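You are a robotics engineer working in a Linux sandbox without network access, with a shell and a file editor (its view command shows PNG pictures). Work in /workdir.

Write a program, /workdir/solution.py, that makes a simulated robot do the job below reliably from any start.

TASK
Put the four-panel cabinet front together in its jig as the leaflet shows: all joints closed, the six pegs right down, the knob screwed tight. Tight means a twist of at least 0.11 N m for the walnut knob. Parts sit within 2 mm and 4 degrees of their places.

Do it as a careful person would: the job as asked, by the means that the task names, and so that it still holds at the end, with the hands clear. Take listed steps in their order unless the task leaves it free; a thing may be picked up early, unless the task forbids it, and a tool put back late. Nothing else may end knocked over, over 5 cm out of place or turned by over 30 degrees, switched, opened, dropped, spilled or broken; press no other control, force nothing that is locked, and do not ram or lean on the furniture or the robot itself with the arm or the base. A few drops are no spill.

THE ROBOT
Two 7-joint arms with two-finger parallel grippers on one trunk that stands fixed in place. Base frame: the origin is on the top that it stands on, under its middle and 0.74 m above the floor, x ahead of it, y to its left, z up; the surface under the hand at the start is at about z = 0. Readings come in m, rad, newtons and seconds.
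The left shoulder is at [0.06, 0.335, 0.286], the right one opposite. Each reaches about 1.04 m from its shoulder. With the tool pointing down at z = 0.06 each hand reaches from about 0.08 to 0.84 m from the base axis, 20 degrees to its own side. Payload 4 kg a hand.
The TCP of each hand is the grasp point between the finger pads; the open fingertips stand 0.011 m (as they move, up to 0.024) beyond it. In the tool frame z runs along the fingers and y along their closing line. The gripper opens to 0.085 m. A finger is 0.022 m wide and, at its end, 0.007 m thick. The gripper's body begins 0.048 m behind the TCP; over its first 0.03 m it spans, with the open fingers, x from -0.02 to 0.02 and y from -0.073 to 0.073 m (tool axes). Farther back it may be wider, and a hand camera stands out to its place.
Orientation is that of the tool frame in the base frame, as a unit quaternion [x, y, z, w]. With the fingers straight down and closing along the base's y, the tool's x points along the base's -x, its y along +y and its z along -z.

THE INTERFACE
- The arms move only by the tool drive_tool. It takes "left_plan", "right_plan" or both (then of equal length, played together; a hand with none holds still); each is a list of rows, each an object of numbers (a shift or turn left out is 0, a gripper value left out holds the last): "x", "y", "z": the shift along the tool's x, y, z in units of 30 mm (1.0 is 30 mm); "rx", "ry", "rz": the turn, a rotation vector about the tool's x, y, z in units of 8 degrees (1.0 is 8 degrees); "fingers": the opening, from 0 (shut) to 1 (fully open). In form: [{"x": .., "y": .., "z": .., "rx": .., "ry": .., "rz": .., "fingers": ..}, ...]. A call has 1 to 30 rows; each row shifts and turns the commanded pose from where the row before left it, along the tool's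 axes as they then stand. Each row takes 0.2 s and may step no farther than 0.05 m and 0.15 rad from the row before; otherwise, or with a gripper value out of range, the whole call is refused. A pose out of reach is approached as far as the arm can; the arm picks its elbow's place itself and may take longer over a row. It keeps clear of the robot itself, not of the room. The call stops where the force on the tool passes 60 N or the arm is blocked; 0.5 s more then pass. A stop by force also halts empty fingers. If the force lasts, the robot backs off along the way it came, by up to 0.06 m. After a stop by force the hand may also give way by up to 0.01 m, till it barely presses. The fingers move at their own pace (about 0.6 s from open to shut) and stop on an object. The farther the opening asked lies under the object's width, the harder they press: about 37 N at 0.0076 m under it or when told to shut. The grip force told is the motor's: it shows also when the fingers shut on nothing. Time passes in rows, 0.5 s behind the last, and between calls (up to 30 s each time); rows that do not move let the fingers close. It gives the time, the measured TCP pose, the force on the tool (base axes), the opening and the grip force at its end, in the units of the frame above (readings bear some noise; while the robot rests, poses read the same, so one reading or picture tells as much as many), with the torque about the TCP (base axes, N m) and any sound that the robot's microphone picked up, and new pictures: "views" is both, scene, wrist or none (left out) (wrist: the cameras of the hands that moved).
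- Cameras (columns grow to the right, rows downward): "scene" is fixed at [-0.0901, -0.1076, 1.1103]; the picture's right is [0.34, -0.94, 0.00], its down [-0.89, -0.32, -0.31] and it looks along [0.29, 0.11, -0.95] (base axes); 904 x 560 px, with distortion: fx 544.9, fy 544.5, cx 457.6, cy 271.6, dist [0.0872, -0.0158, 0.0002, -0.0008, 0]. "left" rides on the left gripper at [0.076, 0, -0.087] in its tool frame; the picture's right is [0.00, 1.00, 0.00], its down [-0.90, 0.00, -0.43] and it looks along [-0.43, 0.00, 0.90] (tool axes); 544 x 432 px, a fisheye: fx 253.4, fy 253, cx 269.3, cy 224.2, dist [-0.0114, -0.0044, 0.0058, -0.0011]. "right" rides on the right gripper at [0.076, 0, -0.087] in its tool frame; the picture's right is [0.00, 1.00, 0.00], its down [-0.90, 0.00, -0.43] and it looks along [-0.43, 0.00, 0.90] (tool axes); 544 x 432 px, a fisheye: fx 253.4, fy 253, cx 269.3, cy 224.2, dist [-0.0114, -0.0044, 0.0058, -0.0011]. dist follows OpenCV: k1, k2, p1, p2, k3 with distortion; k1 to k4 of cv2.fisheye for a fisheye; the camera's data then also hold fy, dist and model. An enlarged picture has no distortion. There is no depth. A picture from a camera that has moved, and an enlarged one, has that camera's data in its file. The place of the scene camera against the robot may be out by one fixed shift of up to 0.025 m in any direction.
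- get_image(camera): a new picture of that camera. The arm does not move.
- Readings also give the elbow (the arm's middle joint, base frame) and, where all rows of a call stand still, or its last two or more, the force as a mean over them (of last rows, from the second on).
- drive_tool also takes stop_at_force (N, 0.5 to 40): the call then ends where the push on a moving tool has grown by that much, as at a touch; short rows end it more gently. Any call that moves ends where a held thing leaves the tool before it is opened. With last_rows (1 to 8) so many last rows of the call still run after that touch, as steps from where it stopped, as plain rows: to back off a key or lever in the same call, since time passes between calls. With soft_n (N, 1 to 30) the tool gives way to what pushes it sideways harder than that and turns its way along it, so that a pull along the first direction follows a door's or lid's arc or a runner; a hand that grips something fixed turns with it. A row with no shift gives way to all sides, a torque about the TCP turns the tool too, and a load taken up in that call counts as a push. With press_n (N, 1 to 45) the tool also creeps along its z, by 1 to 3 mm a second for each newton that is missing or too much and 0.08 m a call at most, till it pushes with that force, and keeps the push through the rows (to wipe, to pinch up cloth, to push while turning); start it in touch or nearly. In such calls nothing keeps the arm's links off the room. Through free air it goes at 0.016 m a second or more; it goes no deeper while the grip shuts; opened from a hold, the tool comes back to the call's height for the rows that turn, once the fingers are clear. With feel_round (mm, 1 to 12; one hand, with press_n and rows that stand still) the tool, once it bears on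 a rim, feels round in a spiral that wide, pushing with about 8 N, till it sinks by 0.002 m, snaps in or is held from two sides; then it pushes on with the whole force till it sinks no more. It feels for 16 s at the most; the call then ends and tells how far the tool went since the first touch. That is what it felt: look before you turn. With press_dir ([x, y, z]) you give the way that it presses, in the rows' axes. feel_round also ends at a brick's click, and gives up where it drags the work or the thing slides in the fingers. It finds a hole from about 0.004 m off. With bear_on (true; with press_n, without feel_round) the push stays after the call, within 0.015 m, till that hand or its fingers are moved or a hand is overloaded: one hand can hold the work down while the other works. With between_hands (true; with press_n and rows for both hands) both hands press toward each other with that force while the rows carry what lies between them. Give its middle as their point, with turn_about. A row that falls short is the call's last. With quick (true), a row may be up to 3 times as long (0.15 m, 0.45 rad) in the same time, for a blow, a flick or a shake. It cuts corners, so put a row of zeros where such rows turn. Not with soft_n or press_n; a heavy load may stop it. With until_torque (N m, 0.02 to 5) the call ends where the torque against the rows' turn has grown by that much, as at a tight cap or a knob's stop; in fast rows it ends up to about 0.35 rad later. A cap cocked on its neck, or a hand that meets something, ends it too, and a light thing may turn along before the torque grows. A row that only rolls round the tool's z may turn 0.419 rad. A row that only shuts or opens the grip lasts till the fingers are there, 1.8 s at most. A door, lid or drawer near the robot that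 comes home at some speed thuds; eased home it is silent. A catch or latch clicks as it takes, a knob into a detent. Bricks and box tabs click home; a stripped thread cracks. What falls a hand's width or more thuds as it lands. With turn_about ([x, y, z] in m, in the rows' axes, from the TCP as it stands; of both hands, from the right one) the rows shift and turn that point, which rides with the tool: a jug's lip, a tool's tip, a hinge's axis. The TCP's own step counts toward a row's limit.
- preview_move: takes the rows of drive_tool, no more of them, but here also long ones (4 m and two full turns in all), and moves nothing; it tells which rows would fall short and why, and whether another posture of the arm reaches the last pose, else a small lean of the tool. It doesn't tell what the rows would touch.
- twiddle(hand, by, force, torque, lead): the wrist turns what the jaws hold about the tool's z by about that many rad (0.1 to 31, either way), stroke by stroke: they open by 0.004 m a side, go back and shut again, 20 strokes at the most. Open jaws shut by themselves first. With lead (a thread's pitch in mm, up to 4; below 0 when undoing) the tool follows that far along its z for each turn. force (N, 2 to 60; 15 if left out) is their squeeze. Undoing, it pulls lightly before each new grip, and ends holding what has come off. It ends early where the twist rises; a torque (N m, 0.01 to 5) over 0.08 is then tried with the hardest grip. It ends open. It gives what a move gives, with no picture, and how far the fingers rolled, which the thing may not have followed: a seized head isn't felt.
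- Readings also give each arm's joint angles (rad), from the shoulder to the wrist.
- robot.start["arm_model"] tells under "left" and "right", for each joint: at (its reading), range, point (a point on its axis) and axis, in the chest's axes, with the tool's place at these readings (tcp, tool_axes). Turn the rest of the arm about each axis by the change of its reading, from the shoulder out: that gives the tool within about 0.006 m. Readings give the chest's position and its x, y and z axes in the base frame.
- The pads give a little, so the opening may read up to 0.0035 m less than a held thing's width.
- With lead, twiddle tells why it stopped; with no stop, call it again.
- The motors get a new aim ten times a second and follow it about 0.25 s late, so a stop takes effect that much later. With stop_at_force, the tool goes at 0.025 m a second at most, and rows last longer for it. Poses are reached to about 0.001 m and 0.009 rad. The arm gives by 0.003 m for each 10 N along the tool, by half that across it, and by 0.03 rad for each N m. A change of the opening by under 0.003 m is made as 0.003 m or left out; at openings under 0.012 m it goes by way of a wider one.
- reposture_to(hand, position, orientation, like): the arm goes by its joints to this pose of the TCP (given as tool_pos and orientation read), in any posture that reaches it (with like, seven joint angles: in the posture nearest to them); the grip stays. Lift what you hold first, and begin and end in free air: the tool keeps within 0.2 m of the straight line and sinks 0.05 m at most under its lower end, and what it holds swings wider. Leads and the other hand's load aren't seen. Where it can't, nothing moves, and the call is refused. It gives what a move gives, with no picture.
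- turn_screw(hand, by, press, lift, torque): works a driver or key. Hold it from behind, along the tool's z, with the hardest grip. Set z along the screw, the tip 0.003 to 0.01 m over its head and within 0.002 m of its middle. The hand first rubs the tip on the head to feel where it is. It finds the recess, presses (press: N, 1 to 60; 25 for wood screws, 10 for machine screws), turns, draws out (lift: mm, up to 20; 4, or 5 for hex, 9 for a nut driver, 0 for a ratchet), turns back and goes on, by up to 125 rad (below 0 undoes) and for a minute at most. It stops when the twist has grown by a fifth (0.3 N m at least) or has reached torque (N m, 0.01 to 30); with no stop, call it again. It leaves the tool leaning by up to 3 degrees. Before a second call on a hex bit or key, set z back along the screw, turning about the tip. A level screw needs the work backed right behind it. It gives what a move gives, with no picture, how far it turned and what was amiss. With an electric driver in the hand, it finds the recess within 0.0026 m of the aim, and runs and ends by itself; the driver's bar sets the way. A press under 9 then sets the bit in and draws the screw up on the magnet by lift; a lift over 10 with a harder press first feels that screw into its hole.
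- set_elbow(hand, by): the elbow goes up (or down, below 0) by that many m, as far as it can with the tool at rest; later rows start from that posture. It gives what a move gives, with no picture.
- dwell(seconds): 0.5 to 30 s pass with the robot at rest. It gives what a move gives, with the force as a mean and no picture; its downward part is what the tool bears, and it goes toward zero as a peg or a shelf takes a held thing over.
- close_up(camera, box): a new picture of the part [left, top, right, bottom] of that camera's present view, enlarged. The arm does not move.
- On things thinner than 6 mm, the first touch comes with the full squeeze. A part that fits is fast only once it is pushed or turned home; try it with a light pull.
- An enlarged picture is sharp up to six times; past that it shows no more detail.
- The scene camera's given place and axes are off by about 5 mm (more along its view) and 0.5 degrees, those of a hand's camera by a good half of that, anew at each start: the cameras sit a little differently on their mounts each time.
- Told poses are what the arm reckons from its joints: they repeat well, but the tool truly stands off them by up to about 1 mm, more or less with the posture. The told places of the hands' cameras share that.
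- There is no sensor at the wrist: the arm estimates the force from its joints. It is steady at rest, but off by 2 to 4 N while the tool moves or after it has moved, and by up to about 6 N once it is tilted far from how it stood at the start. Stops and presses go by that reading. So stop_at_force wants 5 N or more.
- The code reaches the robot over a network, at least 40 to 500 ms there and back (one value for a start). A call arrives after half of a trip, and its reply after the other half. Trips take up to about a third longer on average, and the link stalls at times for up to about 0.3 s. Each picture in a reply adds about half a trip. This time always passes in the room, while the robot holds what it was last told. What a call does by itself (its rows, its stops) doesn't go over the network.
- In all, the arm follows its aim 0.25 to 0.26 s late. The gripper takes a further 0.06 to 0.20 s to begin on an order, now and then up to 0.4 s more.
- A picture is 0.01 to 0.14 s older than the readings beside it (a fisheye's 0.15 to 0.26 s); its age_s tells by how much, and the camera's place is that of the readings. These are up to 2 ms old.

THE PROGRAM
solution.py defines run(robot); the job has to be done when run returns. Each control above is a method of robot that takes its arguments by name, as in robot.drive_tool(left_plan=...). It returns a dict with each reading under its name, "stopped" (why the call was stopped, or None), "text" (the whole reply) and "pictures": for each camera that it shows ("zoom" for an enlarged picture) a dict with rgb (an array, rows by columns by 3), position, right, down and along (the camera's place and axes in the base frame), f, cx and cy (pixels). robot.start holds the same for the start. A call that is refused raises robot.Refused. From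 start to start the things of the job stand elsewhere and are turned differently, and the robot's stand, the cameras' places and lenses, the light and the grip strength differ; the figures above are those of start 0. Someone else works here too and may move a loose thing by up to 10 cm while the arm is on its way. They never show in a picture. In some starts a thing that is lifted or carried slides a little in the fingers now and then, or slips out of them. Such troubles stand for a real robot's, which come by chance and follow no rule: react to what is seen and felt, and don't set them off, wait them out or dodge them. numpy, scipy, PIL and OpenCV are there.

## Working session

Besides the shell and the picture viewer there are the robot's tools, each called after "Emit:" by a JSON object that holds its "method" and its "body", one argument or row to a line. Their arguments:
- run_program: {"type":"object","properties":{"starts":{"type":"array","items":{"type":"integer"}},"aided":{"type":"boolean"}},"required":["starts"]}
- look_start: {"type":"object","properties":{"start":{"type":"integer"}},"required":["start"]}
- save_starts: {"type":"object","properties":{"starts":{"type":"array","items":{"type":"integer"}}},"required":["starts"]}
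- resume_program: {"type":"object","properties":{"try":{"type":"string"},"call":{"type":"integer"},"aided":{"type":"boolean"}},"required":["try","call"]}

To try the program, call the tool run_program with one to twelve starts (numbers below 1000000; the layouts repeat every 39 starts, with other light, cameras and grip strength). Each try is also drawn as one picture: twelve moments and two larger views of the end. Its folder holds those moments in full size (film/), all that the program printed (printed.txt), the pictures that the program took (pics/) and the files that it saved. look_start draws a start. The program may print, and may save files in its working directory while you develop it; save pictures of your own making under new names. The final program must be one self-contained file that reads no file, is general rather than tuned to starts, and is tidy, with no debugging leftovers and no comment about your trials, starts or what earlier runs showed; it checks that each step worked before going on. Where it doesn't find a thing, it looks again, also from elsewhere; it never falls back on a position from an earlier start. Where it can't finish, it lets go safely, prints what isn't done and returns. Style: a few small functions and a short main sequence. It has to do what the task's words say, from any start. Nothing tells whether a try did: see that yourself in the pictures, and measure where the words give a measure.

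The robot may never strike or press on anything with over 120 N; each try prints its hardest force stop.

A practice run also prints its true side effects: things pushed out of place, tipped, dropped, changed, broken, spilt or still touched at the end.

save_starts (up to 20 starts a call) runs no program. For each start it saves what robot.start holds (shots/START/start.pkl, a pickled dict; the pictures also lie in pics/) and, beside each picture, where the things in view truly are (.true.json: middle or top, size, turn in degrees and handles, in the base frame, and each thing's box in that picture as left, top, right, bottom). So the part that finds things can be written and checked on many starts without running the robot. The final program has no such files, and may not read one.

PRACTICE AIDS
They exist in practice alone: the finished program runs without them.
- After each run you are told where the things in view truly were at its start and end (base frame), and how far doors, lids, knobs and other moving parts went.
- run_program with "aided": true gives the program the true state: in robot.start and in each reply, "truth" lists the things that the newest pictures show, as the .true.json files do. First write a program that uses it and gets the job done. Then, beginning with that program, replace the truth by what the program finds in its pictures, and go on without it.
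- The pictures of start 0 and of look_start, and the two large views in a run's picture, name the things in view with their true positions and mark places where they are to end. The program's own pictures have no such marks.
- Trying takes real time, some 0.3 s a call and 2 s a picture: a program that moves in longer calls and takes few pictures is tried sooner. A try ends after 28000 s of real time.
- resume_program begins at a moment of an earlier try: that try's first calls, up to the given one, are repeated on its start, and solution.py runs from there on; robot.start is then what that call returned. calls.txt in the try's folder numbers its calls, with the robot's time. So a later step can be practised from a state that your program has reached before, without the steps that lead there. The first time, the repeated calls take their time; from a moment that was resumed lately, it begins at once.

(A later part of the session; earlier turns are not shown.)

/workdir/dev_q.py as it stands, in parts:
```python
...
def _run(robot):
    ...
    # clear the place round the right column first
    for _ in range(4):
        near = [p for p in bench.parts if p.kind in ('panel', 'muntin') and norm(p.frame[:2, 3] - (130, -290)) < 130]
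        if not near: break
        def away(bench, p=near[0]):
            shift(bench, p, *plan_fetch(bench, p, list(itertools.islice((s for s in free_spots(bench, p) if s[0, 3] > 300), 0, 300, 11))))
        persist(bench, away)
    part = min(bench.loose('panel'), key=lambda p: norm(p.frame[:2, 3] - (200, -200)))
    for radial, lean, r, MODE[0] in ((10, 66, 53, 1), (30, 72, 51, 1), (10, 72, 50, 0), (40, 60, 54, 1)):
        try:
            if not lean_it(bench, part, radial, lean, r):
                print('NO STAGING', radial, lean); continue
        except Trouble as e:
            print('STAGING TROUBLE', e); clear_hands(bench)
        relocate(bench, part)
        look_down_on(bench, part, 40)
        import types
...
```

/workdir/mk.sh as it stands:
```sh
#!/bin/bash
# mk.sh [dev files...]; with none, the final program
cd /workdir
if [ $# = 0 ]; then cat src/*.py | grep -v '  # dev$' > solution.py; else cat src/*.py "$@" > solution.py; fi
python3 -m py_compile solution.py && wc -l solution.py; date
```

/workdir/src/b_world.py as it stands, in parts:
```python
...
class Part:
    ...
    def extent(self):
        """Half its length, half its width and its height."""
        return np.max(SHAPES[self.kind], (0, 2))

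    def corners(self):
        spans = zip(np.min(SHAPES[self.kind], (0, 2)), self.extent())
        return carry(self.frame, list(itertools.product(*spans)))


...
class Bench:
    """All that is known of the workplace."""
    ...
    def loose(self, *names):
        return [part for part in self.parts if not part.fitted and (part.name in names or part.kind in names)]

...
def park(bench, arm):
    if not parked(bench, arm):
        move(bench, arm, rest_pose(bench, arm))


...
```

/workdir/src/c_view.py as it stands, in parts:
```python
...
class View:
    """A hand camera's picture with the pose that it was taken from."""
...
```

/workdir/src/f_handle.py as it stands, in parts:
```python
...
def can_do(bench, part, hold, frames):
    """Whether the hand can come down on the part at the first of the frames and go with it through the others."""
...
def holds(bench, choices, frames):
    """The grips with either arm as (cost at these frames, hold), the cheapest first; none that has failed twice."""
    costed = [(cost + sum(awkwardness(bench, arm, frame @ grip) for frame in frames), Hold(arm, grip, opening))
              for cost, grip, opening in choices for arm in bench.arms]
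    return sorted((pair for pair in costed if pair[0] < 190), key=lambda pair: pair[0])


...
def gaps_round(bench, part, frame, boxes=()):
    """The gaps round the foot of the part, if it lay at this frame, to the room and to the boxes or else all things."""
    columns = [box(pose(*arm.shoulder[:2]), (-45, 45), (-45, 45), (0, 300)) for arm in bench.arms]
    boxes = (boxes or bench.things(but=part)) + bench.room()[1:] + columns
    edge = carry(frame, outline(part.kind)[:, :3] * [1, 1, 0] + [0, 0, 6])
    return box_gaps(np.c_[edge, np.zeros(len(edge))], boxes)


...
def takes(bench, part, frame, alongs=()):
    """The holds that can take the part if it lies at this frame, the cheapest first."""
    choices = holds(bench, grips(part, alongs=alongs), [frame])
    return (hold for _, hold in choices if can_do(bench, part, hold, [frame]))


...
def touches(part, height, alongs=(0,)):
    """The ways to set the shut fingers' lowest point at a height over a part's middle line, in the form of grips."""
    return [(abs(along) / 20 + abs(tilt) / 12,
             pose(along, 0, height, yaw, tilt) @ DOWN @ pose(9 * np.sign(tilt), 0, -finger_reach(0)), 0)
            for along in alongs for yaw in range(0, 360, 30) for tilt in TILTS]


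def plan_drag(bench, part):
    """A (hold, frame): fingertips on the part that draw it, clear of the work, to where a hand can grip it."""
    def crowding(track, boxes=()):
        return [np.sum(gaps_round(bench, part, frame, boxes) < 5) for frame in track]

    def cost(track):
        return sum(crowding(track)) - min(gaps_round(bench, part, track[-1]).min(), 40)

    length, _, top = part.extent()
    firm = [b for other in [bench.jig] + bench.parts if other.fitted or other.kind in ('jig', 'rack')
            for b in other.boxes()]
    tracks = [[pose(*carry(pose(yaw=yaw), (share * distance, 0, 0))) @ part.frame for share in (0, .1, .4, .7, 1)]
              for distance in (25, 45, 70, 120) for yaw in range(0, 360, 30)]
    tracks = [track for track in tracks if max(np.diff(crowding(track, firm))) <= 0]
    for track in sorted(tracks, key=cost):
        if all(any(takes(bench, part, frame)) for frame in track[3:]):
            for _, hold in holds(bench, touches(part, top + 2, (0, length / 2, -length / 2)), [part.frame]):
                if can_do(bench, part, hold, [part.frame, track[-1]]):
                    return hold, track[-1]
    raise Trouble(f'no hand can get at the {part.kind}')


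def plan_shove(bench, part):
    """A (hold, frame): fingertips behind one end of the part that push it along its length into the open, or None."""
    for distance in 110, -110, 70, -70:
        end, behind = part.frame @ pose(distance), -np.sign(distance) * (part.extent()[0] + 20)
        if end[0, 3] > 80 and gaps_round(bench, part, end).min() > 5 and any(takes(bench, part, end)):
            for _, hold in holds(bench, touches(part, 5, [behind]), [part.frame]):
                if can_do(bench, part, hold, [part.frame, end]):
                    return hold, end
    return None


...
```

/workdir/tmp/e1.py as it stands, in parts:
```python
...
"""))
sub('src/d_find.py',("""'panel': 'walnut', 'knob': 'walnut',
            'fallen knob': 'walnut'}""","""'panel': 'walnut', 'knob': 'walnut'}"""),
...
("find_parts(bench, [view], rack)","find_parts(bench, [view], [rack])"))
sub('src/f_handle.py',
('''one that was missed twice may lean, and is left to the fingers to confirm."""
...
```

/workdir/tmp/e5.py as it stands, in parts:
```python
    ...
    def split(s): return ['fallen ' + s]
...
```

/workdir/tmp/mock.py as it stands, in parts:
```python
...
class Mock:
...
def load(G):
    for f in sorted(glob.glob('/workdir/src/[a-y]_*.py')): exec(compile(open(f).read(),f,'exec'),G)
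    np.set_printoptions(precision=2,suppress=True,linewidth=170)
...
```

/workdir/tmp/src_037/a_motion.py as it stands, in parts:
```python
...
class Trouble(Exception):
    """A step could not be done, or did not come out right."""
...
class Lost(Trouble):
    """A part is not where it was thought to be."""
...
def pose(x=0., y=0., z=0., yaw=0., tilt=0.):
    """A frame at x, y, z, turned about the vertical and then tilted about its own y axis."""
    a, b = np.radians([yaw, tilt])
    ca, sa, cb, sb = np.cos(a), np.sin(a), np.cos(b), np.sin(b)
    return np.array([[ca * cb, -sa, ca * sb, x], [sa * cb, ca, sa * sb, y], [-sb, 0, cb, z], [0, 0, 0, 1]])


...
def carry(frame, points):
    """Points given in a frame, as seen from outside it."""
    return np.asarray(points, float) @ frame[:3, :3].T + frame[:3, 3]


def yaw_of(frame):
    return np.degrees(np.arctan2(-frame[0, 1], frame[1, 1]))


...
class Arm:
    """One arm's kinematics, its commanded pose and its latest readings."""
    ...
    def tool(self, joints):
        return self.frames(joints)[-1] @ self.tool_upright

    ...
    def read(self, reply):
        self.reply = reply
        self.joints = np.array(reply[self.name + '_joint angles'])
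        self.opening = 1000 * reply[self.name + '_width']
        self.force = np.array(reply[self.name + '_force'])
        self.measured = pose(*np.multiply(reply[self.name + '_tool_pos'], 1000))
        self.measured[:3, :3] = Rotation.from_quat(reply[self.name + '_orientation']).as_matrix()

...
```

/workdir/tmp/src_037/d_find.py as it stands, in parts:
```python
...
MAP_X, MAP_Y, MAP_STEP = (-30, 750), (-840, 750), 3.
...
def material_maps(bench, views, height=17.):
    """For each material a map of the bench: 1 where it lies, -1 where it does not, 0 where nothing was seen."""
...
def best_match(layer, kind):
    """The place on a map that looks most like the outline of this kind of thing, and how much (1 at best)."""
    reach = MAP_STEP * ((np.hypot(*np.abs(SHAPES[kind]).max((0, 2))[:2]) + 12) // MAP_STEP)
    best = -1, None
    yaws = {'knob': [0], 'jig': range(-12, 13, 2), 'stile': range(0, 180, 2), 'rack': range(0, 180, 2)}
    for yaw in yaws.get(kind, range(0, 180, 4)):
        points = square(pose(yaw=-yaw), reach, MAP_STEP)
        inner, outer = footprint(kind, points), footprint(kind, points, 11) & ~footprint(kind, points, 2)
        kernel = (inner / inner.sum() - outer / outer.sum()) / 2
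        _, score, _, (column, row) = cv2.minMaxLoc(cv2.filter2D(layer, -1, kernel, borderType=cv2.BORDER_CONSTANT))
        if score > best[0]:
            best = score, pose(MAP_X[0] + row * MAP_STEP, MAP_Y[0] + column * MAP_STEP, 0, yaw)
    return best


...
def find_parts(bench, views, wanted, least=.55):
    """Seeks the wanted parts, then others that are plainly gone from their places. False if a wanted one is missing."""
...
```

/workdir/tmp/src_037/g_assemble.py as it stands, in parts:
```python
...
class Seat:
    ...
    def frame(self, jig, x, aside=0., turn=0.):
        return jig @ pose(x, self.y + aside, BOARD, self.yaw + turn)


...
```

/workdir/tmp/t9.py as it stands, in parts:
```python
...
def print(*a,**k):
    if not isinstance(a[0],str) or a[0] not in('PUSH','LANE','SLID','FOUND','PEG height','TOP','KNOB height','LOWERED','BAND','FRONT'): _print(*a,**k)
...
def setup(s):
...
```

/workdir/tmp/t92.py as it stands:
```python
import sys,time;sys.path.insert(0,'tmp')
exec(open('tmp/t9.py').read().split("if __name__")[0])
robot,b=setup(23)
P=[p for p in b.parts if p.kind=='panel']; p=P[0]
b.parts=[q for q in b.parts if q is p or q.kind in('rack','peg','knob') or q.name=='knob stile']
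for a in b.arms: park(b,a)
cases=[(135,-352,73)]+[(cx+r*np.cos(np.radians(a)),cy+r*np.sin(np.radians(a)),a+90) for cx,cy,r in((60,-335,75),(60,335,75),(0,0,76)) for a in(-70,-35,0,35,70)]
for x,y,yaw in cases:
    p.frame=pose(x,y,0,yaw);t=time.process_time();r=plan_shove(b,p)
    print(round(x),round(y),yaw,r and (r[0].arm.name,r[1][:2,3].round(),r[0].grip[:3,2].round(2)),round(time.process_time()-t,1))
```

Emit:
{"method": "run_program", "body": {
  "starts": [1037,1040,1043,1039],
  "aided": true
}}

```text
start 1037: the program ran to its end; ended at 358 s after 156 calls; force stops 0; side effects: none; picture: runs/041_start1037/film.png
truly, at the start (base frame, m): plain stile middle [0.37, 0.207, 0.01], turned -6.0 degrees; knob stile middle [0.397, 0.285, 0.014], turned 1.0 degrees; end rail middle [0.225, 0.413, 0.01], turned -8.0 degrees; double-grooved rail middle [0.651, 0.356, 0.01], turned -52.0 degrees; end rail middle [0.375, 0.487, 0.01], turned 58.0 degrees; muntin bar middle [0.408, -0.265, 0.01], turned -93.0 degrees; raised panel middle [0.343, -0.24, 0.01], turned -81.0 degrees; raised panel middle [0.162, -0.236, 0.01], turned -121.0 degrees; muntin bar middle [0.534, -0.477, 0.01], turned 155.0 degrees; raised panel middle [0.333, -0.366, 0.01], turned -103.0 degrees; raised panel middle [0.206, -0.37, 0.01], turned -94.0 degrees; draw peg middle [0.484, -0.229, 0.029], turned -89.0 degrees; draw peg middle [0.485, -0.264, 0.029], turned -89.0 degrees; draw peg middle [0.485, -0.299, 0.029], turned -89.0 degrees; draw peg middle [0.486, -0.334, 0.029], turned -89.0 degrees; draw peg middle [0.487, -0.369, 0.029], turned -89.0 degrees
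truly, at the end (base frame, m): plain stile middle [0.37, 0.207, 0.01], turned -6.0 degrees; knob stile middle [0.397, 0.285, 0.014], turned 1.0 degrees; end rail middle [0.225, 0.413, 0.01], turned -8.0 degrees; double-grooved rail middle [0.651, 0.356, 0.01], turned -52.0 degrees; end rail middle [0.375, 0.487, 0.01], turned 58.0 degrees; muntin bar middle [0.408, -0.265, 0.01], turned -93.0 degrees; raised panel middle [0.246, 0.059, 0.022], turned 89.0 degrees; raised panel middle [0.311, -0.519, 0.01], turned -134.0 degrees; muntin bar middle [0.534, -0.477, 0.01], turned 155.0 degrees; raised panel middle [0.333, -0.366, 0.01], turned -103.0 degrees; raised panel middle [0.311, 0.361, 0.01], turned 179.0 degrees; draw peg middle [0.484, -0.229, 0.029], turned -89.0 degrees; draw peg middle [0.485, -0.264, 0.029], turned -89.0 degrees; draw peg middle [0.485, -0.299, 0.029], turned -89.0 degrees; draw peg middle [0.486, -0.334, 0.029], turned -89.0 degrees; draw peg middle [0.487, -0.369, 0.029], turned -89.0 degrees

start 1040: the program ran to its end; ended at 677 s after 214 calls; force stops 0; side effects: door front0 is still touched; picture: runs/041_start1040/film.png
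truly, at the start (base frame, m): plain stile middle [0.119, 0.175, 0.01], turned 11.0 degrees; knob stile middle [0.319, 0.286, 0.014], turned -2.0 degrees; end rail middle [0.175, 0.417, 0.01], turned -83.0 degrees; double-grooved rail middle [0.53, 0.424, 0.01], turned -56.0 degrees; end rail middle [0.259, 0.353, 0.01], turned 97.0 degrees; muntin bar middle [0.599, -0.355, 0.01], turned 54.0 degrees; raised panel middle [0.371, -0.234, 0.01], turned -90.0 degrees; raised panel middle [0.121, -0.106, 0.01], turned -124.0 degrees; muntin bar middle [0.266, -0.421, 0.01], turned -53.0 degrees; raised panel middle [0.368, -0.36, 0.01], turned -89.0 degrees; raised panel middle [0.191, -0.263, 0.01], turned -122.0 degrees; draw peg middle [0.456, -0.199, 0.029], turned -86.0 degrees; draw peg middle [0.458, -0.234, 0.029], turned -86.0 degrees; draw peg middle [0.46, -0.269, 0.029], turned -86.0 degrees; draw peg middle [0.462, -0.304, 0.029], turned -86.0 degrees; draw peg middle [0.465, -0.339, 0.029], turned -86.0 degrees
truly, at the end (base frame, m): plain stile middle [0.119, 0.175, 0.01], turned 11.0 degrees; knob stile middle [0.319, 0.286, 0.014], turned -2.0 degrees; double-grooved rail middle [0.53, 0.424, 0.01], turned -56.0 degrees; end rail middle [0.259, 0.353, 0.01], turned 97.0 degrees; muntin bar middle [0.599, -0.355, 0.01], turned 54.0 degrees; raised panel middle [0.371, -0.234, 0.01], turned -90.0 degrees; raised panel middle [0.126, -0.299, 0.02], turned -61.0 degrees; muntin bar middle [0.266, -0.421, 0.01], turned -53.0 degrees; raised panel middle [0.368, -0.36, 0.01], turned -89.0 degrees; raised panel middle [0.51, -0.52, 0.01], turned -90.0 degrees; draw peg middle [0.456, -0.199, 0.029], turned -86.0 degrees; draw peg middle [0.458, -0.234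, 0.029], turned -86.0 degrees; draw peg middle [0.46, -0.269, 0.029], turned -86.0 degrees; draw peg middle [0.462, -0.304, 0.029], turned -86.0 degrees; draw peg middle [0.465, -0.339, 0.029], turned -86.0 degrees; draw peg middle [0.467, -0.374, 0.029], turned -86.0 degrees

start 1043: the program ran to its end; ended at 394 s after 171 calls; force stops 0; side effects: none; picture: runs/041_start1043/film.png
truly, at the start (base frame, m): plain stile middle [0.317, 0.296, 0.01], turned 2.0 degrees; knob stile middle [0.354, 0.371, 0.014], turned 4.0 degrees; end rail middle [0.37, 0.587, 0.01], turned -90.0 degrees; double-grooved rail middle [0.519, 0.496, 0.01], turned -167.0 degrees; end rail middle [0.261, 0.49, 0.01], turned 90.0 degrees; muntin bar middle [0.462, -0.382, 0.01], turned -38.0 degrees; raised panel middle [0.395, -0.144, 0.01], turned -106.0 degrees; raised panel middle [0.177, -0.124, 0.01], turned -83.0 degrees; muntin bar middle [0.156, -0.239, 0.01], turned 58.0 degrees; raised panel middle [0.288, -0.148, 0.01], turned -108.0 degrees; raised panel middle [0.261, -0.283, 0.01], turned -92.0 degrees; draw peg middle [0.506, -0.103, 0.029], turned -74.0 degrees; draw peg middle [0.515, -0.136, 0.029], turned -74.0 degrees; draw peg middle [0.525, -0.17, 0.029], turned -74.0 degrees; draw peg middle [0.535, -0.204, 0.029], turned -74.0 degrees; draw peg middle [0.544, -0.237, 0.029], turned -74.0 degrees
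truly, at the end (base frame, m): plain stile middle [0.317, 0.296, 0.01], turned 2.0 degrees; knob stile middle [0.354, 0.371, 0.014], turned 4.0 degrees; end rail middle [0.37, 0.587, 0.01], turned -90.0 degrees; double-grooved rail middle [0.519, 0.496, 0.01], turned -167.0 degrees; end rail middle [0.261, 0.49, 0.01], turned 90.0 degrees; muntin bar middle [0.462, -0.382, 0.01], turned -38.0 degrees; raised panel middle [0.395, -0.144, 0.01], turned -106.0 degrees; raised panel middle [0.247, 0.16, 0.022], turned 90.0 degrees; muntin bar middle [0.391, -0.297, 0.01], turned 44.0 degrees; raised panel middle [0.288, -0.148, 0.01], turned -108.0 degrees; raised panel middle [0.261, -0.283, 0.01], turned -92.0 degrees; draw peg middle [0.506, -0.103, 0.029], turned -74.0 degrees; draw peg middle [0.515, -0.136, 0.029], turned -74.0 degrees; draw peg middle [0.525, -0.17, 0.029], turned -74.0 degrees; draw peg middle [0.535, -0.204, 0.029], turned -74.0 degrees; draw peg middle [0.544, -0.237, 0.029], turned -74.0 degrees

start 1039: the program ran to its end; ended at 481 s after 219 calls; force stops 0; side effects: none; picture: runs/041_start1039/film.png
truly, at the start (base frame, m): plain stile middle [0.373, 0.212, 0.01], turned 0.0 degrees; knob stile middle [0.373, 0.277, 0.014], turned 0.0 degrees; end rail middle [0.179, 0.247, 0.01], turned -7.0 degrees; double-grooved rail middle [0.589, 0.384, 0.01], turned 56.0 degrees; end rail middle [0.368, 0.424, 0.01], turned 21.0 degrees; muntin bar middle [0.405, -0.326, 0.01], turned 89.0 degrees; raised panel middle [0.339, -0.222, 0.01], turned -93.0 degrees; raised panel middle [0.152, -0.184, 0.01], turned -109.0 degrees; muntin bar middle [0.552, -0.263, 0.01], turned 74.0 degrees; raised panel middle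 [0.345, -0.363, 0.01], turned -92.0 degrees; raised panel middle [0.249, -0.368, 0.01], turned -87.0 degrees; draw peg middle [0.474, -0.189, 0.029], turned -90.0 degrees; draw peg middle [0.474, -0.224, 0.029], turned -90.0 degrees; draw peg middle [0.474, -0.259, 0.029], turned -90.0 degrees; draw peg middle [0.473, -0.294, 0.029], turned -90.0 degrees; draw peg middle [0.473, -0.329, 0.029], turned -90.0 degrees
truly, at the end (base frame, m): plain stile middle [0.373, 0.212, 0.01], turned 0.0 degrees; knob stile middle [0.373, 0.277, 0.014], turned 0.0 degrees; end rail middle [0.179, 0.247, 0.01], turned -7.0 degrees; double-grooved rail middle [0.589, 0.384, 0.01], turned 56.0 degrees; end rail middle [0.368, 0.424, 0.01], turned 21.0 degrees; muntin bar middle [0.405, -0.326, 0.01], turned 89.0 degrees; raised panel middle [0.145, -0.332, 0.01], turned -111.0 degrees; raised panel middle [0.551, -0.441, 0.01], turned -90.0 degrees; muntin bar middle [0.552, -0.263, 0.01], turned 74.0 degrees; raised panel middle [0.345, -0.363, 0.01], turned -92.0 degrees; raised panel middle [0.139, -0.331, 0.029], turned -87.0 degrees; draw peg middle [0.474, -0.189, 0.029], turned -90.0 degrees; draw peg middle [0.474, -0.224, 0.029], turned -90.0 degrees; draw peg middle [0.474, -0.259, 0.029], turned -90.0 degrees; draw peg middle [0.473, -0.294, 0.029], turned -90.0 degrees; draw peg middle [0.473, -0.329, 0.029], turned -90.0 degrees
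```

```bash
cd /workdir && for s in 1037 1040 1043 1039; do echo == $s; grep -n -E 'STAG|RECOVER|trying again|Traceback|Error|SET RIGHT|END|SHOVE' runs/041_start$s/printed.txt | cut -c1-230; done
```

```text
== 1037
90:STAGING TROUBLE the panel was not between the fingers
96:STAGED 10 66 53 {'name': 'raised panel', 'centre': [0.266, -0.232, 0.01], 'size': [0.093, 0.053, 0.019], 'yaw': -105.0, 'tilt': 0, 'foot_top_z': [0.0, 0.019]}
98:the panel is staged (harness); trying again
116:RECOVERED 0
136:STAGED 30 72 51 {'name': 'raised panel', 'centre': [0.126, -0.313, 0.026], 'size': [0.093, 0.053, 0.019], 'yaw': -70.0, 'tilt': 76, 'foot_top_z': [-0.002, 0.054]}
138:the panel is staged (harness); trying again
156:the panel had to be drawn clear; trying again
164:SHOVE [ 129.79 -312.84] 102.63876117787494 ('right', array([ 105.72, -205.5 ]))
174:the panel had to be drawn clear; trying again
194:RECOVERED 76
195:END clock 357.7 calls 156 cpu 47.542802141
== 1040
90:STAGED 10 66 53 {'name': 'raised panel', 'centre': [0.126, -0.299, 0.02], 'size': [0.093, 0.053, 0.019], 'yaw': -60.0, 'tilt': 45, 'foot_top_z': [-0.005, 0.046]}
92:the panel is staged (harness); trying again
107:the panel had to be drawn clear; trying again
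115:SHOVE [ 126. -300.] 119.99999999999999 None
123:the panel had to be drawn clear; trying again
140:the panel had to be drawn clear; trying again
148:SHOVE [ 126. -300.] 119.99999999999999 None
157:the panel had to be drawn clear; trying again
174:the panel had to be drawn clear; trying again
181:SHOVE [ 126. -300.] 119.99999999999999 None
189:the panel had to be drawn clear; trying again
205:the panel had to be drawn clear; trying again
213:SHOVE [ 126. -300.] 119.99999999999999 None
222:the panel had to be drawn clear; trying again
236:the panel had to be drawn clear; trying again
243:SHOVE [ 126. -300.] 119.99999999999999 None
251:the panel had to be drawn clear; trying again
265:NOT RECOVERED the panel had to be drawn clear
266:END clock 676.9 calls 214 cpu 170.122605685
== 1043
91:STAGED 10 66 53 {'name': 'raised panel', 'centre': [0.127, -0.301, 0.02], 'size': [0.093, 0.053, 0.019], 'yaw': -61.0, 'tilt': 45, 'foot_top_z': [-0.005, 0.046]}
93:the panel is staged (harness); trying again
108:the panel had to be drawn clear; trying again
129:SHOVE [ 126. -303.] 119.99999999999999 None
138:the panel had to be drawn clear; trying again
167:the panel had to be drawn clear; trying again
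176:SHOVE [ 134.05 -294.58] 109.2374898382955 ('right', array([  97.81, -190.72]))
185:the panel had to be drawn clear; trying again
206:RECOVERED 45
207:END clock 393.9 calls 171 cpu 64.949309483
== 1039
90:STAGED 10 66 53 {'name': 'raised panel', 'centre': [0.278, -0.411, 0.01], 'size': [0.093, 0.053, 0.019], 'yaw': -89.0, 'tilt': 0, 'foot_top_z': [0.0, 0.019]}
92:the panel is staged (harness); trying again
111:RECOVERED 0
122:STAGING TROUBLE the panel slipped out of the fingers
128:STAGED 30 72 51 {'name': 'raised panel', 'centre': [0.19, -0.013, 0.015], 'size': [0.093, 0.053, 0.019], 'yaw': 67.0, 'tilt': 19, 'foot_top_z': [-0.002, 0.033]}
130:the panel is staged (harness); trying again
140:the panel is not where it was thought to be; trying again
159:SET RIGHT panel
178:RECOVERED 19
226:STAGED 10 72 50 {'name': 'raised panel', 'centre': [0.139, -0.331, 0.029], 'size': [0.093, 0.053, 0.019], 'yaw': -87.0, 'tilt': 0, 'foot_top_z': [0.019, 0.038]}
228:the panel is staged (harness); trying again
258:SHOVE [18.  0.] 88.0 None
259:no hand can get at the panel; trying again
260:no hand can get at the panel; trying again
261:SHOVE [18.  0.] 88.0 None
262:no hand can get at the panel; trying again
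263:no hand can get at the panel; trying again
264:SHOVE [18.  0.] 88.0 None
265:no hand can get at the panel; trying again
266:no hand can get at the panel; trying again
267:SHOVE [18.  0.] 88.0 None
268:no hand can get at the panel; trying again
269:no hand can get at the panel; trying again
270:SHOVE [18.  0.] 88.0 None
271:no hand can get at the panel; trying again
272:no hand can get at the panel; trying again
273:SHOVE [18.  0.] 88.0 None
274:NOT RECOVERED no hand can get at the panel
275:END clock 480.9 calls 219 cpu 211.427969416
```

```bash
cd /workdir && ls runs/041_start1040/*.pkl runs/041_start1043/*.pkl; sed -n '90,124p' runs/041_start1040/printed.txt | cut -c1-200; cat > tmp/t98.py <<'E'
import sys,re;sys.path.insert(0,'tmp');from mock import *
load(globals())
np.set_printoptions(precision=2,suppress=True,linewidth=200)
def get(run):
    f=sorted(glob.glob(f'runs/{run}/state_*.pkl'),key=lambda f:int(re.findall(r'_(\d+)\.pkl',f)[0]))[-1]
    st=pickle.load(open(f,'rb'));robot=Mock(1037,globals());arms=[]
    for d in st['arms']:
        a=Arm.__new__(Arm);a.__dict__.update(d);a.robot=robot;arms.append(a)
    b=Bench(robot,arms,Part('jig',st['jig']),st['leaflet'],[Part(**p) for p in st['parts']])
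    return b,min(b.loose('panel'),key=lambda p:norm(p.frame[:2,3]-(126,-300)))
if __name__=='__main__':
  for run in '041_start1040','041_start1043':
    b,part=get(run);part.frame=pose(126,-300,0,120)
    for distance in 110,-110,70,-70,50,-50:
        end, behind = part.frame @ pose(distance), -np.sign(distance) * (part.extent()[0] + 20)
        H=holds(b, touches(part, 5, [behind]), [part.frame])
        print(distance,end[:2,3],'gap',gaps_round(b,part,end).min().round(),'takes',any(takes(b,part,end)),'start',sum(can_do(b,part,h,[part.frame]) for _,h in H),'all',sum(can_do(b,part,h,[part.frame,end]) for _,h in H))
E
python3 tmp/t98.py
```

```text
runs/041_start1040/state_0.pkl
runs/041_start1040/state_50.pkl
runs/041_start1040/state_81.pkl
runs/041_start1040/views.pkl
runs/041_start1043/state_0.pkl
runs/041_start1043/state_48.pkl
runs/041_start1043/state_79.pkl
runs/041_start1043/views.pkl
STAGED 10 66 53 {'name': 'raised panel', 'centre': [0.126, -0.299, 0.02], 'size': [0.093, 0.053, 0.019], 'yaw': -60.0, 'tilt': 45, 'foot_top_z': [-0.005, 0.046]}
STEP step call 81 clock 174.4
the panel is staged (harness); trying again
    82  176.0 l move      travel    n 3 to [ 206.  -223.8  253. ] err [ 0.3 -0.1 -0.9] [ 4. -1.  6.] dq 0.01 w 85.0 F [0.1 1.2 0.8] 
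  VIEW 28 call 83 look/look_at/relocate/recover/persist/persist
    84  178.7 l move      travel    n 3 to [ 197.9 -188.7  173. ] err [-0.    0.33 -0.2 ] [-0.  3. -3.] dq 0.01 w 85.0 F [ 0.6 -1.   1.1] 
  VIEW 29 call 85 look/look_at/look_down_on/recover/persist/persist
  MEASURE v29 panel  False moved [0. 0.] 0.0 jig [-185.57 -302.21] 116.0 | raised panel off [ 0. -1.] 176.0 z [-0.005, 0.046] tilt 45
  VIEW 30 call 86 look/set_right/recover/persist/persist/run
    87  196.6 l move      park      n23 to [380. 560. 400.] err [-1.  -0.4 -0.6] [1. 0. 0.] dq 0.03 w 85.0 F [0.7 0.2 3.8] 
    88  199.5 r move      travel    n11 to [ 174.4 -272.1  127.6] err [0.02 0.47 0.23] [-0. -0.  2.] dq 0.01 w 85.0 F [ 1.6  1.2 -0.7] 
  VIEW 31 call 89 look/drag/plan_fetch/lay_aside/set_right/recover/persist
  MEASURE v31 panel  False moved [0. 0.] 0.0 jig [-185.57 -302.21] 120.0 | raised panel off [ 0. -1.] -180.0 z [-0.005, 0.046] tilt 45
    90  201.5 r fingers 0.0 err [0.71 0.58 0.14] w 0.0 F [ 1.5  1.1 -0.8] 
    91  209.2 r feel      drag      n22 to [ 133.2 -295.9   37.9] err [ 0.82  1.25 20.41] [-0.  1. -3.] dq 1.25 w 0.0 F [0. 1. 1.] stopped in row 19 (right hand): the force on the tool change
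    92  212.3 r drag      plan_fetc n12 to [ 194.6 -259.6   58.3] err [ -0.02  -0.2  -24.7 ] [0. 0. 0.] dq 0.07 w 0.0 F [0.  1.1 0.5] 
    93  214.2 r let_go    drag      n 4 to [ 235.9 -236.1  116.2] err [ 0.58 -0.07  0.96] [ 7. -3. -0.] dq 0.01 w 85.0 F [ 1.   0.8 -0.7] 
the panel had to be drawn clear; trying again
    94  218.8 r move      travel    n19 to [ 186.6 -188.8  253. ] err [-1.12 -0.   -0.1 ] [-0. -3.  0.] dq 0.10 w 85.0 F [-2.2 -0.8 -0.8] 
  VIEW 32 call 95 look/look_at/relocate/recover/persist/persist
    96  223.6 r REPOSTURE [-0.28 -0.36 -0.76  2.22 -0.26  1.2  -1.92] -> [ 0.78 -0.05  0.    2.41  0.    0.78 -2.35] got [ 0.7  -0.05 -0.08  2.41 -0.    0.78 -2.35] 
    97  224.4 r move      travel    n 1 to [ 200.9 -188.7  173. ] err [ 0.5  -0.17 -0.1 ] [-1.  7. -6.] dq 0.01 w 85.0 F [-1.  -1.6  1. ] 
  VIEW 33 call 98 look/look_at/look_down_on/recover/persist/persist
  MEASURE v33 panel  False moved [0. 0.] 0.0 jig [-182.57 -302.22] 116.0 | raised panel off [ 3. -1.] 176.0 z [-0.005, 0.046] tilt 46
  VIEW 34 call 99 look/set_right/recover/persist/persist/run
SHOVE [ 126. -300.] 119.99999999999999 None
   100  242.2 r move      travel    n20 to [ 174.4 -272.1  127.6] err [ 0.62 -0.03 -0.97] [ 2. -0.  1.] dq 0.04 w 85.0 F [0.3 1.7 0.1] 
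  VIEW 35 call 101 look/drag/plan_fetch/lay_aside/set_right/recover/persist
  MEASURE v35 panel  False moved [0. 0.] 0.0 jig [-185.57 -302.21] 120.0 | raised panel off [ 0. -1.] -180.0 z [-0.005, 0.046] tilt 45
   102  244.4 r fingers 0.0 err [ 0.27 -0.12 -0.38] w 0.0 F [0.3 1.6 0.3] 
   103  249.0 r feel      drag      n22 to [ 133.2 -295.9   37.9] err [ 1.42  0.95 20.21] [ 1. -1. -1.] dq 0.07 w 0.0 F [0.8 1.7 1. ] stopped in row 20 (right hand): the force on the tool change
   104  252.1 r drag      plan_fetc n12 to [ 195.2 -259.9   58.1] err [ -3.02  -2.1  -32.9 ] [-5. 10. -1.] dq 0.10 w 0.0 F [-3.7 -1.2  9.2] 
   105  254.1 r let_go    drag      n 4 to [ 234.  -238.1  107.4] err [ 2.35  1.16 -2.31] [ 4. -9.  4.] dq 0.01 w 85.0 F [ 1.3  1.5 -1.2] 
the panel had to be drawn clear; trying again
   106  258.8 r move      travel    n20 to [ 186.6 -188.8  253. ] err [-0.32  0.2  -0.3 ] [-3.  0.  0.] dq 0.03 w 85.0 F [-0.1 -2.2 -1.7] 
110 [  71.   -204.74] gap 28.0 takes True start 18 all 7
-110 [ 181.   -395.26] gap 22.0 takes False start 24 all 7
70 [  91.   -239.38] gap 0.0 takes True start 18 all 7
-70 [ 161.   -360.62] gap 11.0 takes False start 24 all 7
50 [ 101.  -256.7] gap 0.0 takes True start 18 all 9
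-50 [ 151.  -343.3] gap 1.0 takes False start 24 all 9
110 [  71.   -204.74] gap 28.0 takes True start 12 all 6
-110 [ 181.   -395.26] gap 31.0 takes False start 23 all 7
70 [  91.   -239.38] gap 0.0 takes True start 12 all 6
-70 [ 161.   -360.62] gap 11.0 takes False start 23 all 7
50 [ 101.  -256.7] gap 0.0 takes True start 12 all 7
-50 [ 151.  -343.3] gap 1.0 takes False start 23 all 9
```

```bash
cd /workdir && python3 - <<'E'
def sub(p,old,new):
    s=open(p).read();assert s.count(old)==1,(p,old);open(p,'w').write(s.replace(old,new))
sub('src/f_handle.py','''    for distance in 110, -110, 70, -70:
        end, behind = part.frame @ pose(distance), -np.sign(distance) * (part.extent()[0] + 20)
        if end[0, 3] > 80 and gaps_round(bench, part, end).min() > 5 and any(takes(bench, part, end)):
            for _, hold in holds(bench, touches(part, 5, [behind]), [part.frame]):
                if can_do(bench, part, hold, [part.frame, end]):
                    return hold, end
    return None
''','''    ends = {distance: part.frame @ pose(distance) for distance in (110, -110, 70, -70)}
    free = [distance for distance, end in ends.items() if end[0, 3] > 60 and gaps_round(bench, part, end).min() > 5]
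    for distance in sorted(free, key=lambda distance: not any(takes(bench, part, ends[distance]))):
        for _, hold in holds(bench, touches(part, 5, [-np.sign(distance) * (part.extent()[0] + 20)]), [part.frame]):
            if can_do(bench, part, hold, [part.frame, ends[distance]]):
                return hold, ends[distance]
    return None
''')
sub('src/f_handle.py','''                    return hold, track[-1]
    raise Trouble(f'no hand can get at the {part.kind}')
''','''                    return hold, track[-1]
    raise Lost(part, 'seems to lie where no hand can get at it')
''')
sub('src/d_find.py','''    best = -1, None
''','''    best = -1, pose()
    near_some = cv2.dilate((layer > 0).astype(np.uint8), np.ones([int(reach / MAP_STEP)] * 2, np.uint8))
''')
sub('src/d_find.py','''        _, score, _, (column, row) = cv2.minMaxLoc(cv2.filter2D(layer, -1, kernel, borderType=cv2.BORDER_CONSTANT))
''','''        scores = cv2.filter2D(layer, -1, kernel, borderType=cv2.BORDER_CONSTANT)
        _, score, _, (column, row) = cv2.minMaxLoc(scores, near_some)
''')
E
cat > tmp/t99.py <<'E'
import sys;sys.path.insert(0,'tmp')
exec(open('tmp/t98.py').read().split("if __name__")[0])
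b,part=get('041_start1040');part.frame=pose(126,-300,0,120);r=plan_shove(b,part);print(r[0].arm.name,r[1][:2,3])
# blind-spot match
b,part=get('041_start1039');f=open('runs/041_start1039/views.pkl','rb');V=[]
while True:
    try:r=pickle.load(f)
    except EOFError:break
    v=View.__new__(View);v.__dict__.update(r);v.arm=b.arms[r['arm']=='right'];V.append(v)
print([v.tag[:30] for v in V[-16:]])
vs=[v for v in V[-16:] if 'relocate' in v.tag]
P=V[-1].parts
for p,(k,n,fr,fi) in zip(b.parts,P): p.frame=fr
part=min(b.loose('panel'),key=lambda p:norm(p.frame[:2,3]-(18,0)));print([p.frame[:2,3] for p in b.loose('panel')])
for least in .55,.35,.25,0.1:
    for c in 1,None: print(least,c,find_parts(b,vs[:c],[part],least),part.frame[:3,3],yaw_of(part.frame))
print(cv2.minMaxLoc(np.ones((5,5),np.float32),np.zeros((5,5),np.uint8)))
E
python3 tmp/t99.py; python3 tmp/t92.py
```

```text
right [  71.   -204.74]
['look/looks/survey/relocate/run', 'look/looks/survey/relocate/run', 'look/looks/survey/relocate/run', 'look/looks/survey/relocate/run', 'look/looks/survey/relocate/rec', 'look/looks/survey/relocate/rec', 'look/looks/survey/relocate/rec', 'look/looks/survey/relocate/rec', 'look/looks/survey/relocate/rec', 'look/looks/survey/relocate/rec', 'look/looks/survey/relocate/rec', 'look/looks/survey/relocate/rec', 'look/looks/survey/relocate/rec', 'look/looks/survey/relocate/rec', 'look/looks/survey/relocate/rec', 'look/looks/survey/relocate/rec']
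[array([18.,  0.]), array([ 138., -333.]), array([ 345., -363.]), array([ 550.85, -439.03])]
0.55 1 False [18.  0.  0.] 88.0
0.55 None False [18.  0.  0.] 88.0
0.35 1 False [18.  0.  0.] 88.0
0.35 None False [18.  0.  0.] 88.0
0.25 1 False [18.  0.  0.] 88.0
0.25 None True [   6. -201.    0.] 84.0
0.1 1 True [ 474. -204.   24.] 84.0
0.1 None True [   6. -201.    0.] 84.0
(0.0, 0.0, (-1, -1), (-1, -1))
135 -352 73 ('right', array([ 167., -247.]), array([ 0.  ,  0.64, -0.77])) 0.9
86 -405 20 None 1.5
121 -378 55 ('right', array([ 185., -288.]), array([-0.39,  0.68, -0.62])) 1.5
135 -335 90 ('right', array([ 135., -225.]), array([ 0.  ,  0.64, -0.77])) 0.7
121 -292 125 ('right', array([ 162., -349.]), array([ 0.  ,  0.64, -0.77])) 2.2
86 -265 160 ('right', array([ 189., -302.]), array([ 0.  ,  0.64, -0.77])) 1.5
86 265 20 ('left', array([189., 302.]), array([ 0.  ,  0.64, -0.77])) 1.5
121 292 55 ('left', array([185., 382.]), array([ 0.  ,  0.64, -0.77])) 1.9
135 335 90 ('left', array([135., 445.]), array([ 0.  ,  0.64, -0.77])) 1.6
121 378 125 ('left', array([185., 288.]), array([ 0.  ,  0.64, -0.77])) 0.7
86 405 160 ('left', array([189., 368.]), array([ 0.  ,  0.64, -0.77])) 0.3
26 -71 20 ('left', array([129., -34.]), array([ 0.21,  0.37, -0.91])) 0.1
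62 -44 55 ('left', array([125.,  47.]), array([ 0.  ,  0.79, -0.62])) 0.8
76 0 90 ('right', array([ 76., 110.]), array([-0.21,  0.37, -0.91])) 0.1
62 44 125 ('right', array([125., -47.]), array([ 0.  ,  0.79, -0.62])) 0.8
26 71 160 None 0.6
```

```bash
cd /workdir && nproc && cat > tmp/t100.py <<'E'
import sys,time;sys.path.insert(0,'tmp')
exec(open('tmp/t9.py').read().split("if __name__")[0])
def travel(b,arm,tool,*a): R.append(norm(tool[:2,3]-arm.shoulder[:2]))
new=look_at
exec(open('tmp/src_037/c_view.py').read().split('def look_at')[1].join(['def old','']))
diff=0;n=0
for s in range(39):
    robot,b=setup(s)
    for a in b.arms: park(b,a)
    for p in b.parts:
        jobs=[carry(p.frame,[(x, y, z) for z in (260, 340) for y in (0, 80, -80) for x in (0, 60, -60)])] if p.kind!='peg' else []
        if p.kind=='rail': jobs+=[carry(p.frame,[(x, side * y, z) for y, z in ((170, 190), (210, 260), (130, 220)) for x in (0, 90, -90, 170, -170)]) for side in(1,-1)]
        for k,eyes in enumerate(jobs):
            R=[];o,w=old(b,p.corners(),eyes),new(b,p.corners(),eyes);n+=1
            if bool(o)!=bool(w): print(s,p.kind,k,p.frame[:2,3].round(),o,w)
            diff+=len(R)==2 and abs(R[0]-R[1])>1
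print('views',n,'changed pose',diff)
E
python3 tmp/t100.py; (python3 tmp/t9.py $(seq 0 19) > tmp/r1.txt & python3 tmp/t9.py $(seq 20 38) > tmp/r2.txt; wait); cat tmp/r1.txt tmp/r2.txt | grep -c clock; grep -h FAIL tmp/r1.txt tmp/r2.txt
```

```text
2
views 741 changed pose 0
39
```

```bash
cd /workdir && cat > tmp/t101.py <<'E'
import sys,re;sys.path.insert(0,'tmp');from mock import *
load(globals())
new=best_match
exec('def old'+open('tmp/src_037/d_find.py').read().split('def best_match')[1].split('def find_jig')[0])
worst=0;n=0
def best_match(layer,kind):
    global worst,n
    a,b=old(layer,kind),new(layer,kind);n+=1
    if np.abs(a[1]-b[1]).max()>1e-6: print('  differs',kind,round(a[0],2),a[1][:2,3],round(b[0],2),b[1][:2,3])
    return b
for run in sorted(glob.glob('runs/0[34][0-3]_start*/views.pkl'))[-16:]:
    d=run[:-10];fs=sorted(glob.glob(d+'/state_*.pkl'),key=lambda f:int(re.findall(r'_(\d+)\.pkl',f)[0]))
    if len(fs)<2 or not fs[0].endswith('_0.pkl'): continue
    st=pickle.load(open(fs[1],'rb'));robot=Mock(1037,globals());arms=[]
    for dd in st['arms']:
        a=Arm.__new__(Arm);a.__dict__.update(dd);a.robot=robot;arms.append(a)
    f=open(run,'rb');V=[]
    for _ in range(22):
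        r=pickle.load(f);v=View.__new__(View);v.__dict__.update(r);v.arm=arms[r['arm']=='right'];v.camera=v.tool@v.arm.mount;V.append(v)
    b=Bench(robot,arms);j=best_match(material_maps(b,V[:2])['dark'],'jig')
    b=Bench(robot,arms,Part('jig',st['jig']),st['leaflet'])
    counts = {'stile': 2, 'rail': 3, 'muntin': 2, 'panel': 4, 'rack': 1, 'knob': 1}
    b.parts=[Part(k) for k,c in counts.items() for _ in range(c)]
    print(d,round(j[0],2),find_parts(b,[v for v in V if 'survey' in v.tag],b.parts))
print(n)
E
python3 tmp/t101.py
```

```text
runs/033_start795 0.81 True
runs/033_start796 0.9 True
runs/033_start797 0.93 True
runs/033_start798 0.85 True
runs/033_start799 0.9 True
runs/033_start800 0.65 True
runs/033_start801 0.91 True
runs/033_start802 0.88 True
runs/033_start803 0.9 True
runs/040_start1037 0.86 True
runs/040_start1040 0.89 True
runs/040_start1043 0.9 True
runs/041_start1037 0.86 True
runs/041_start1039 0.87 True
runs/041_start1040 0.89 True
runs/041_start1043 0.9 True
224
```

```bash
cd /workdir && sed -i 's/((10, 66, 53, 1), (30, 72, 51, 1), (10, 72, 50, 0), (40, 60, 54, 1))/((10, 66, 53, 1), (30, 72, 51, 1), (20, 68, 52, 1))/' dev_q.py && ./mk.sh dev_log.py dev_q.py
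```

```text
2012 solution.py
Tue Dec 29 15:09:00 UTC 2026
```

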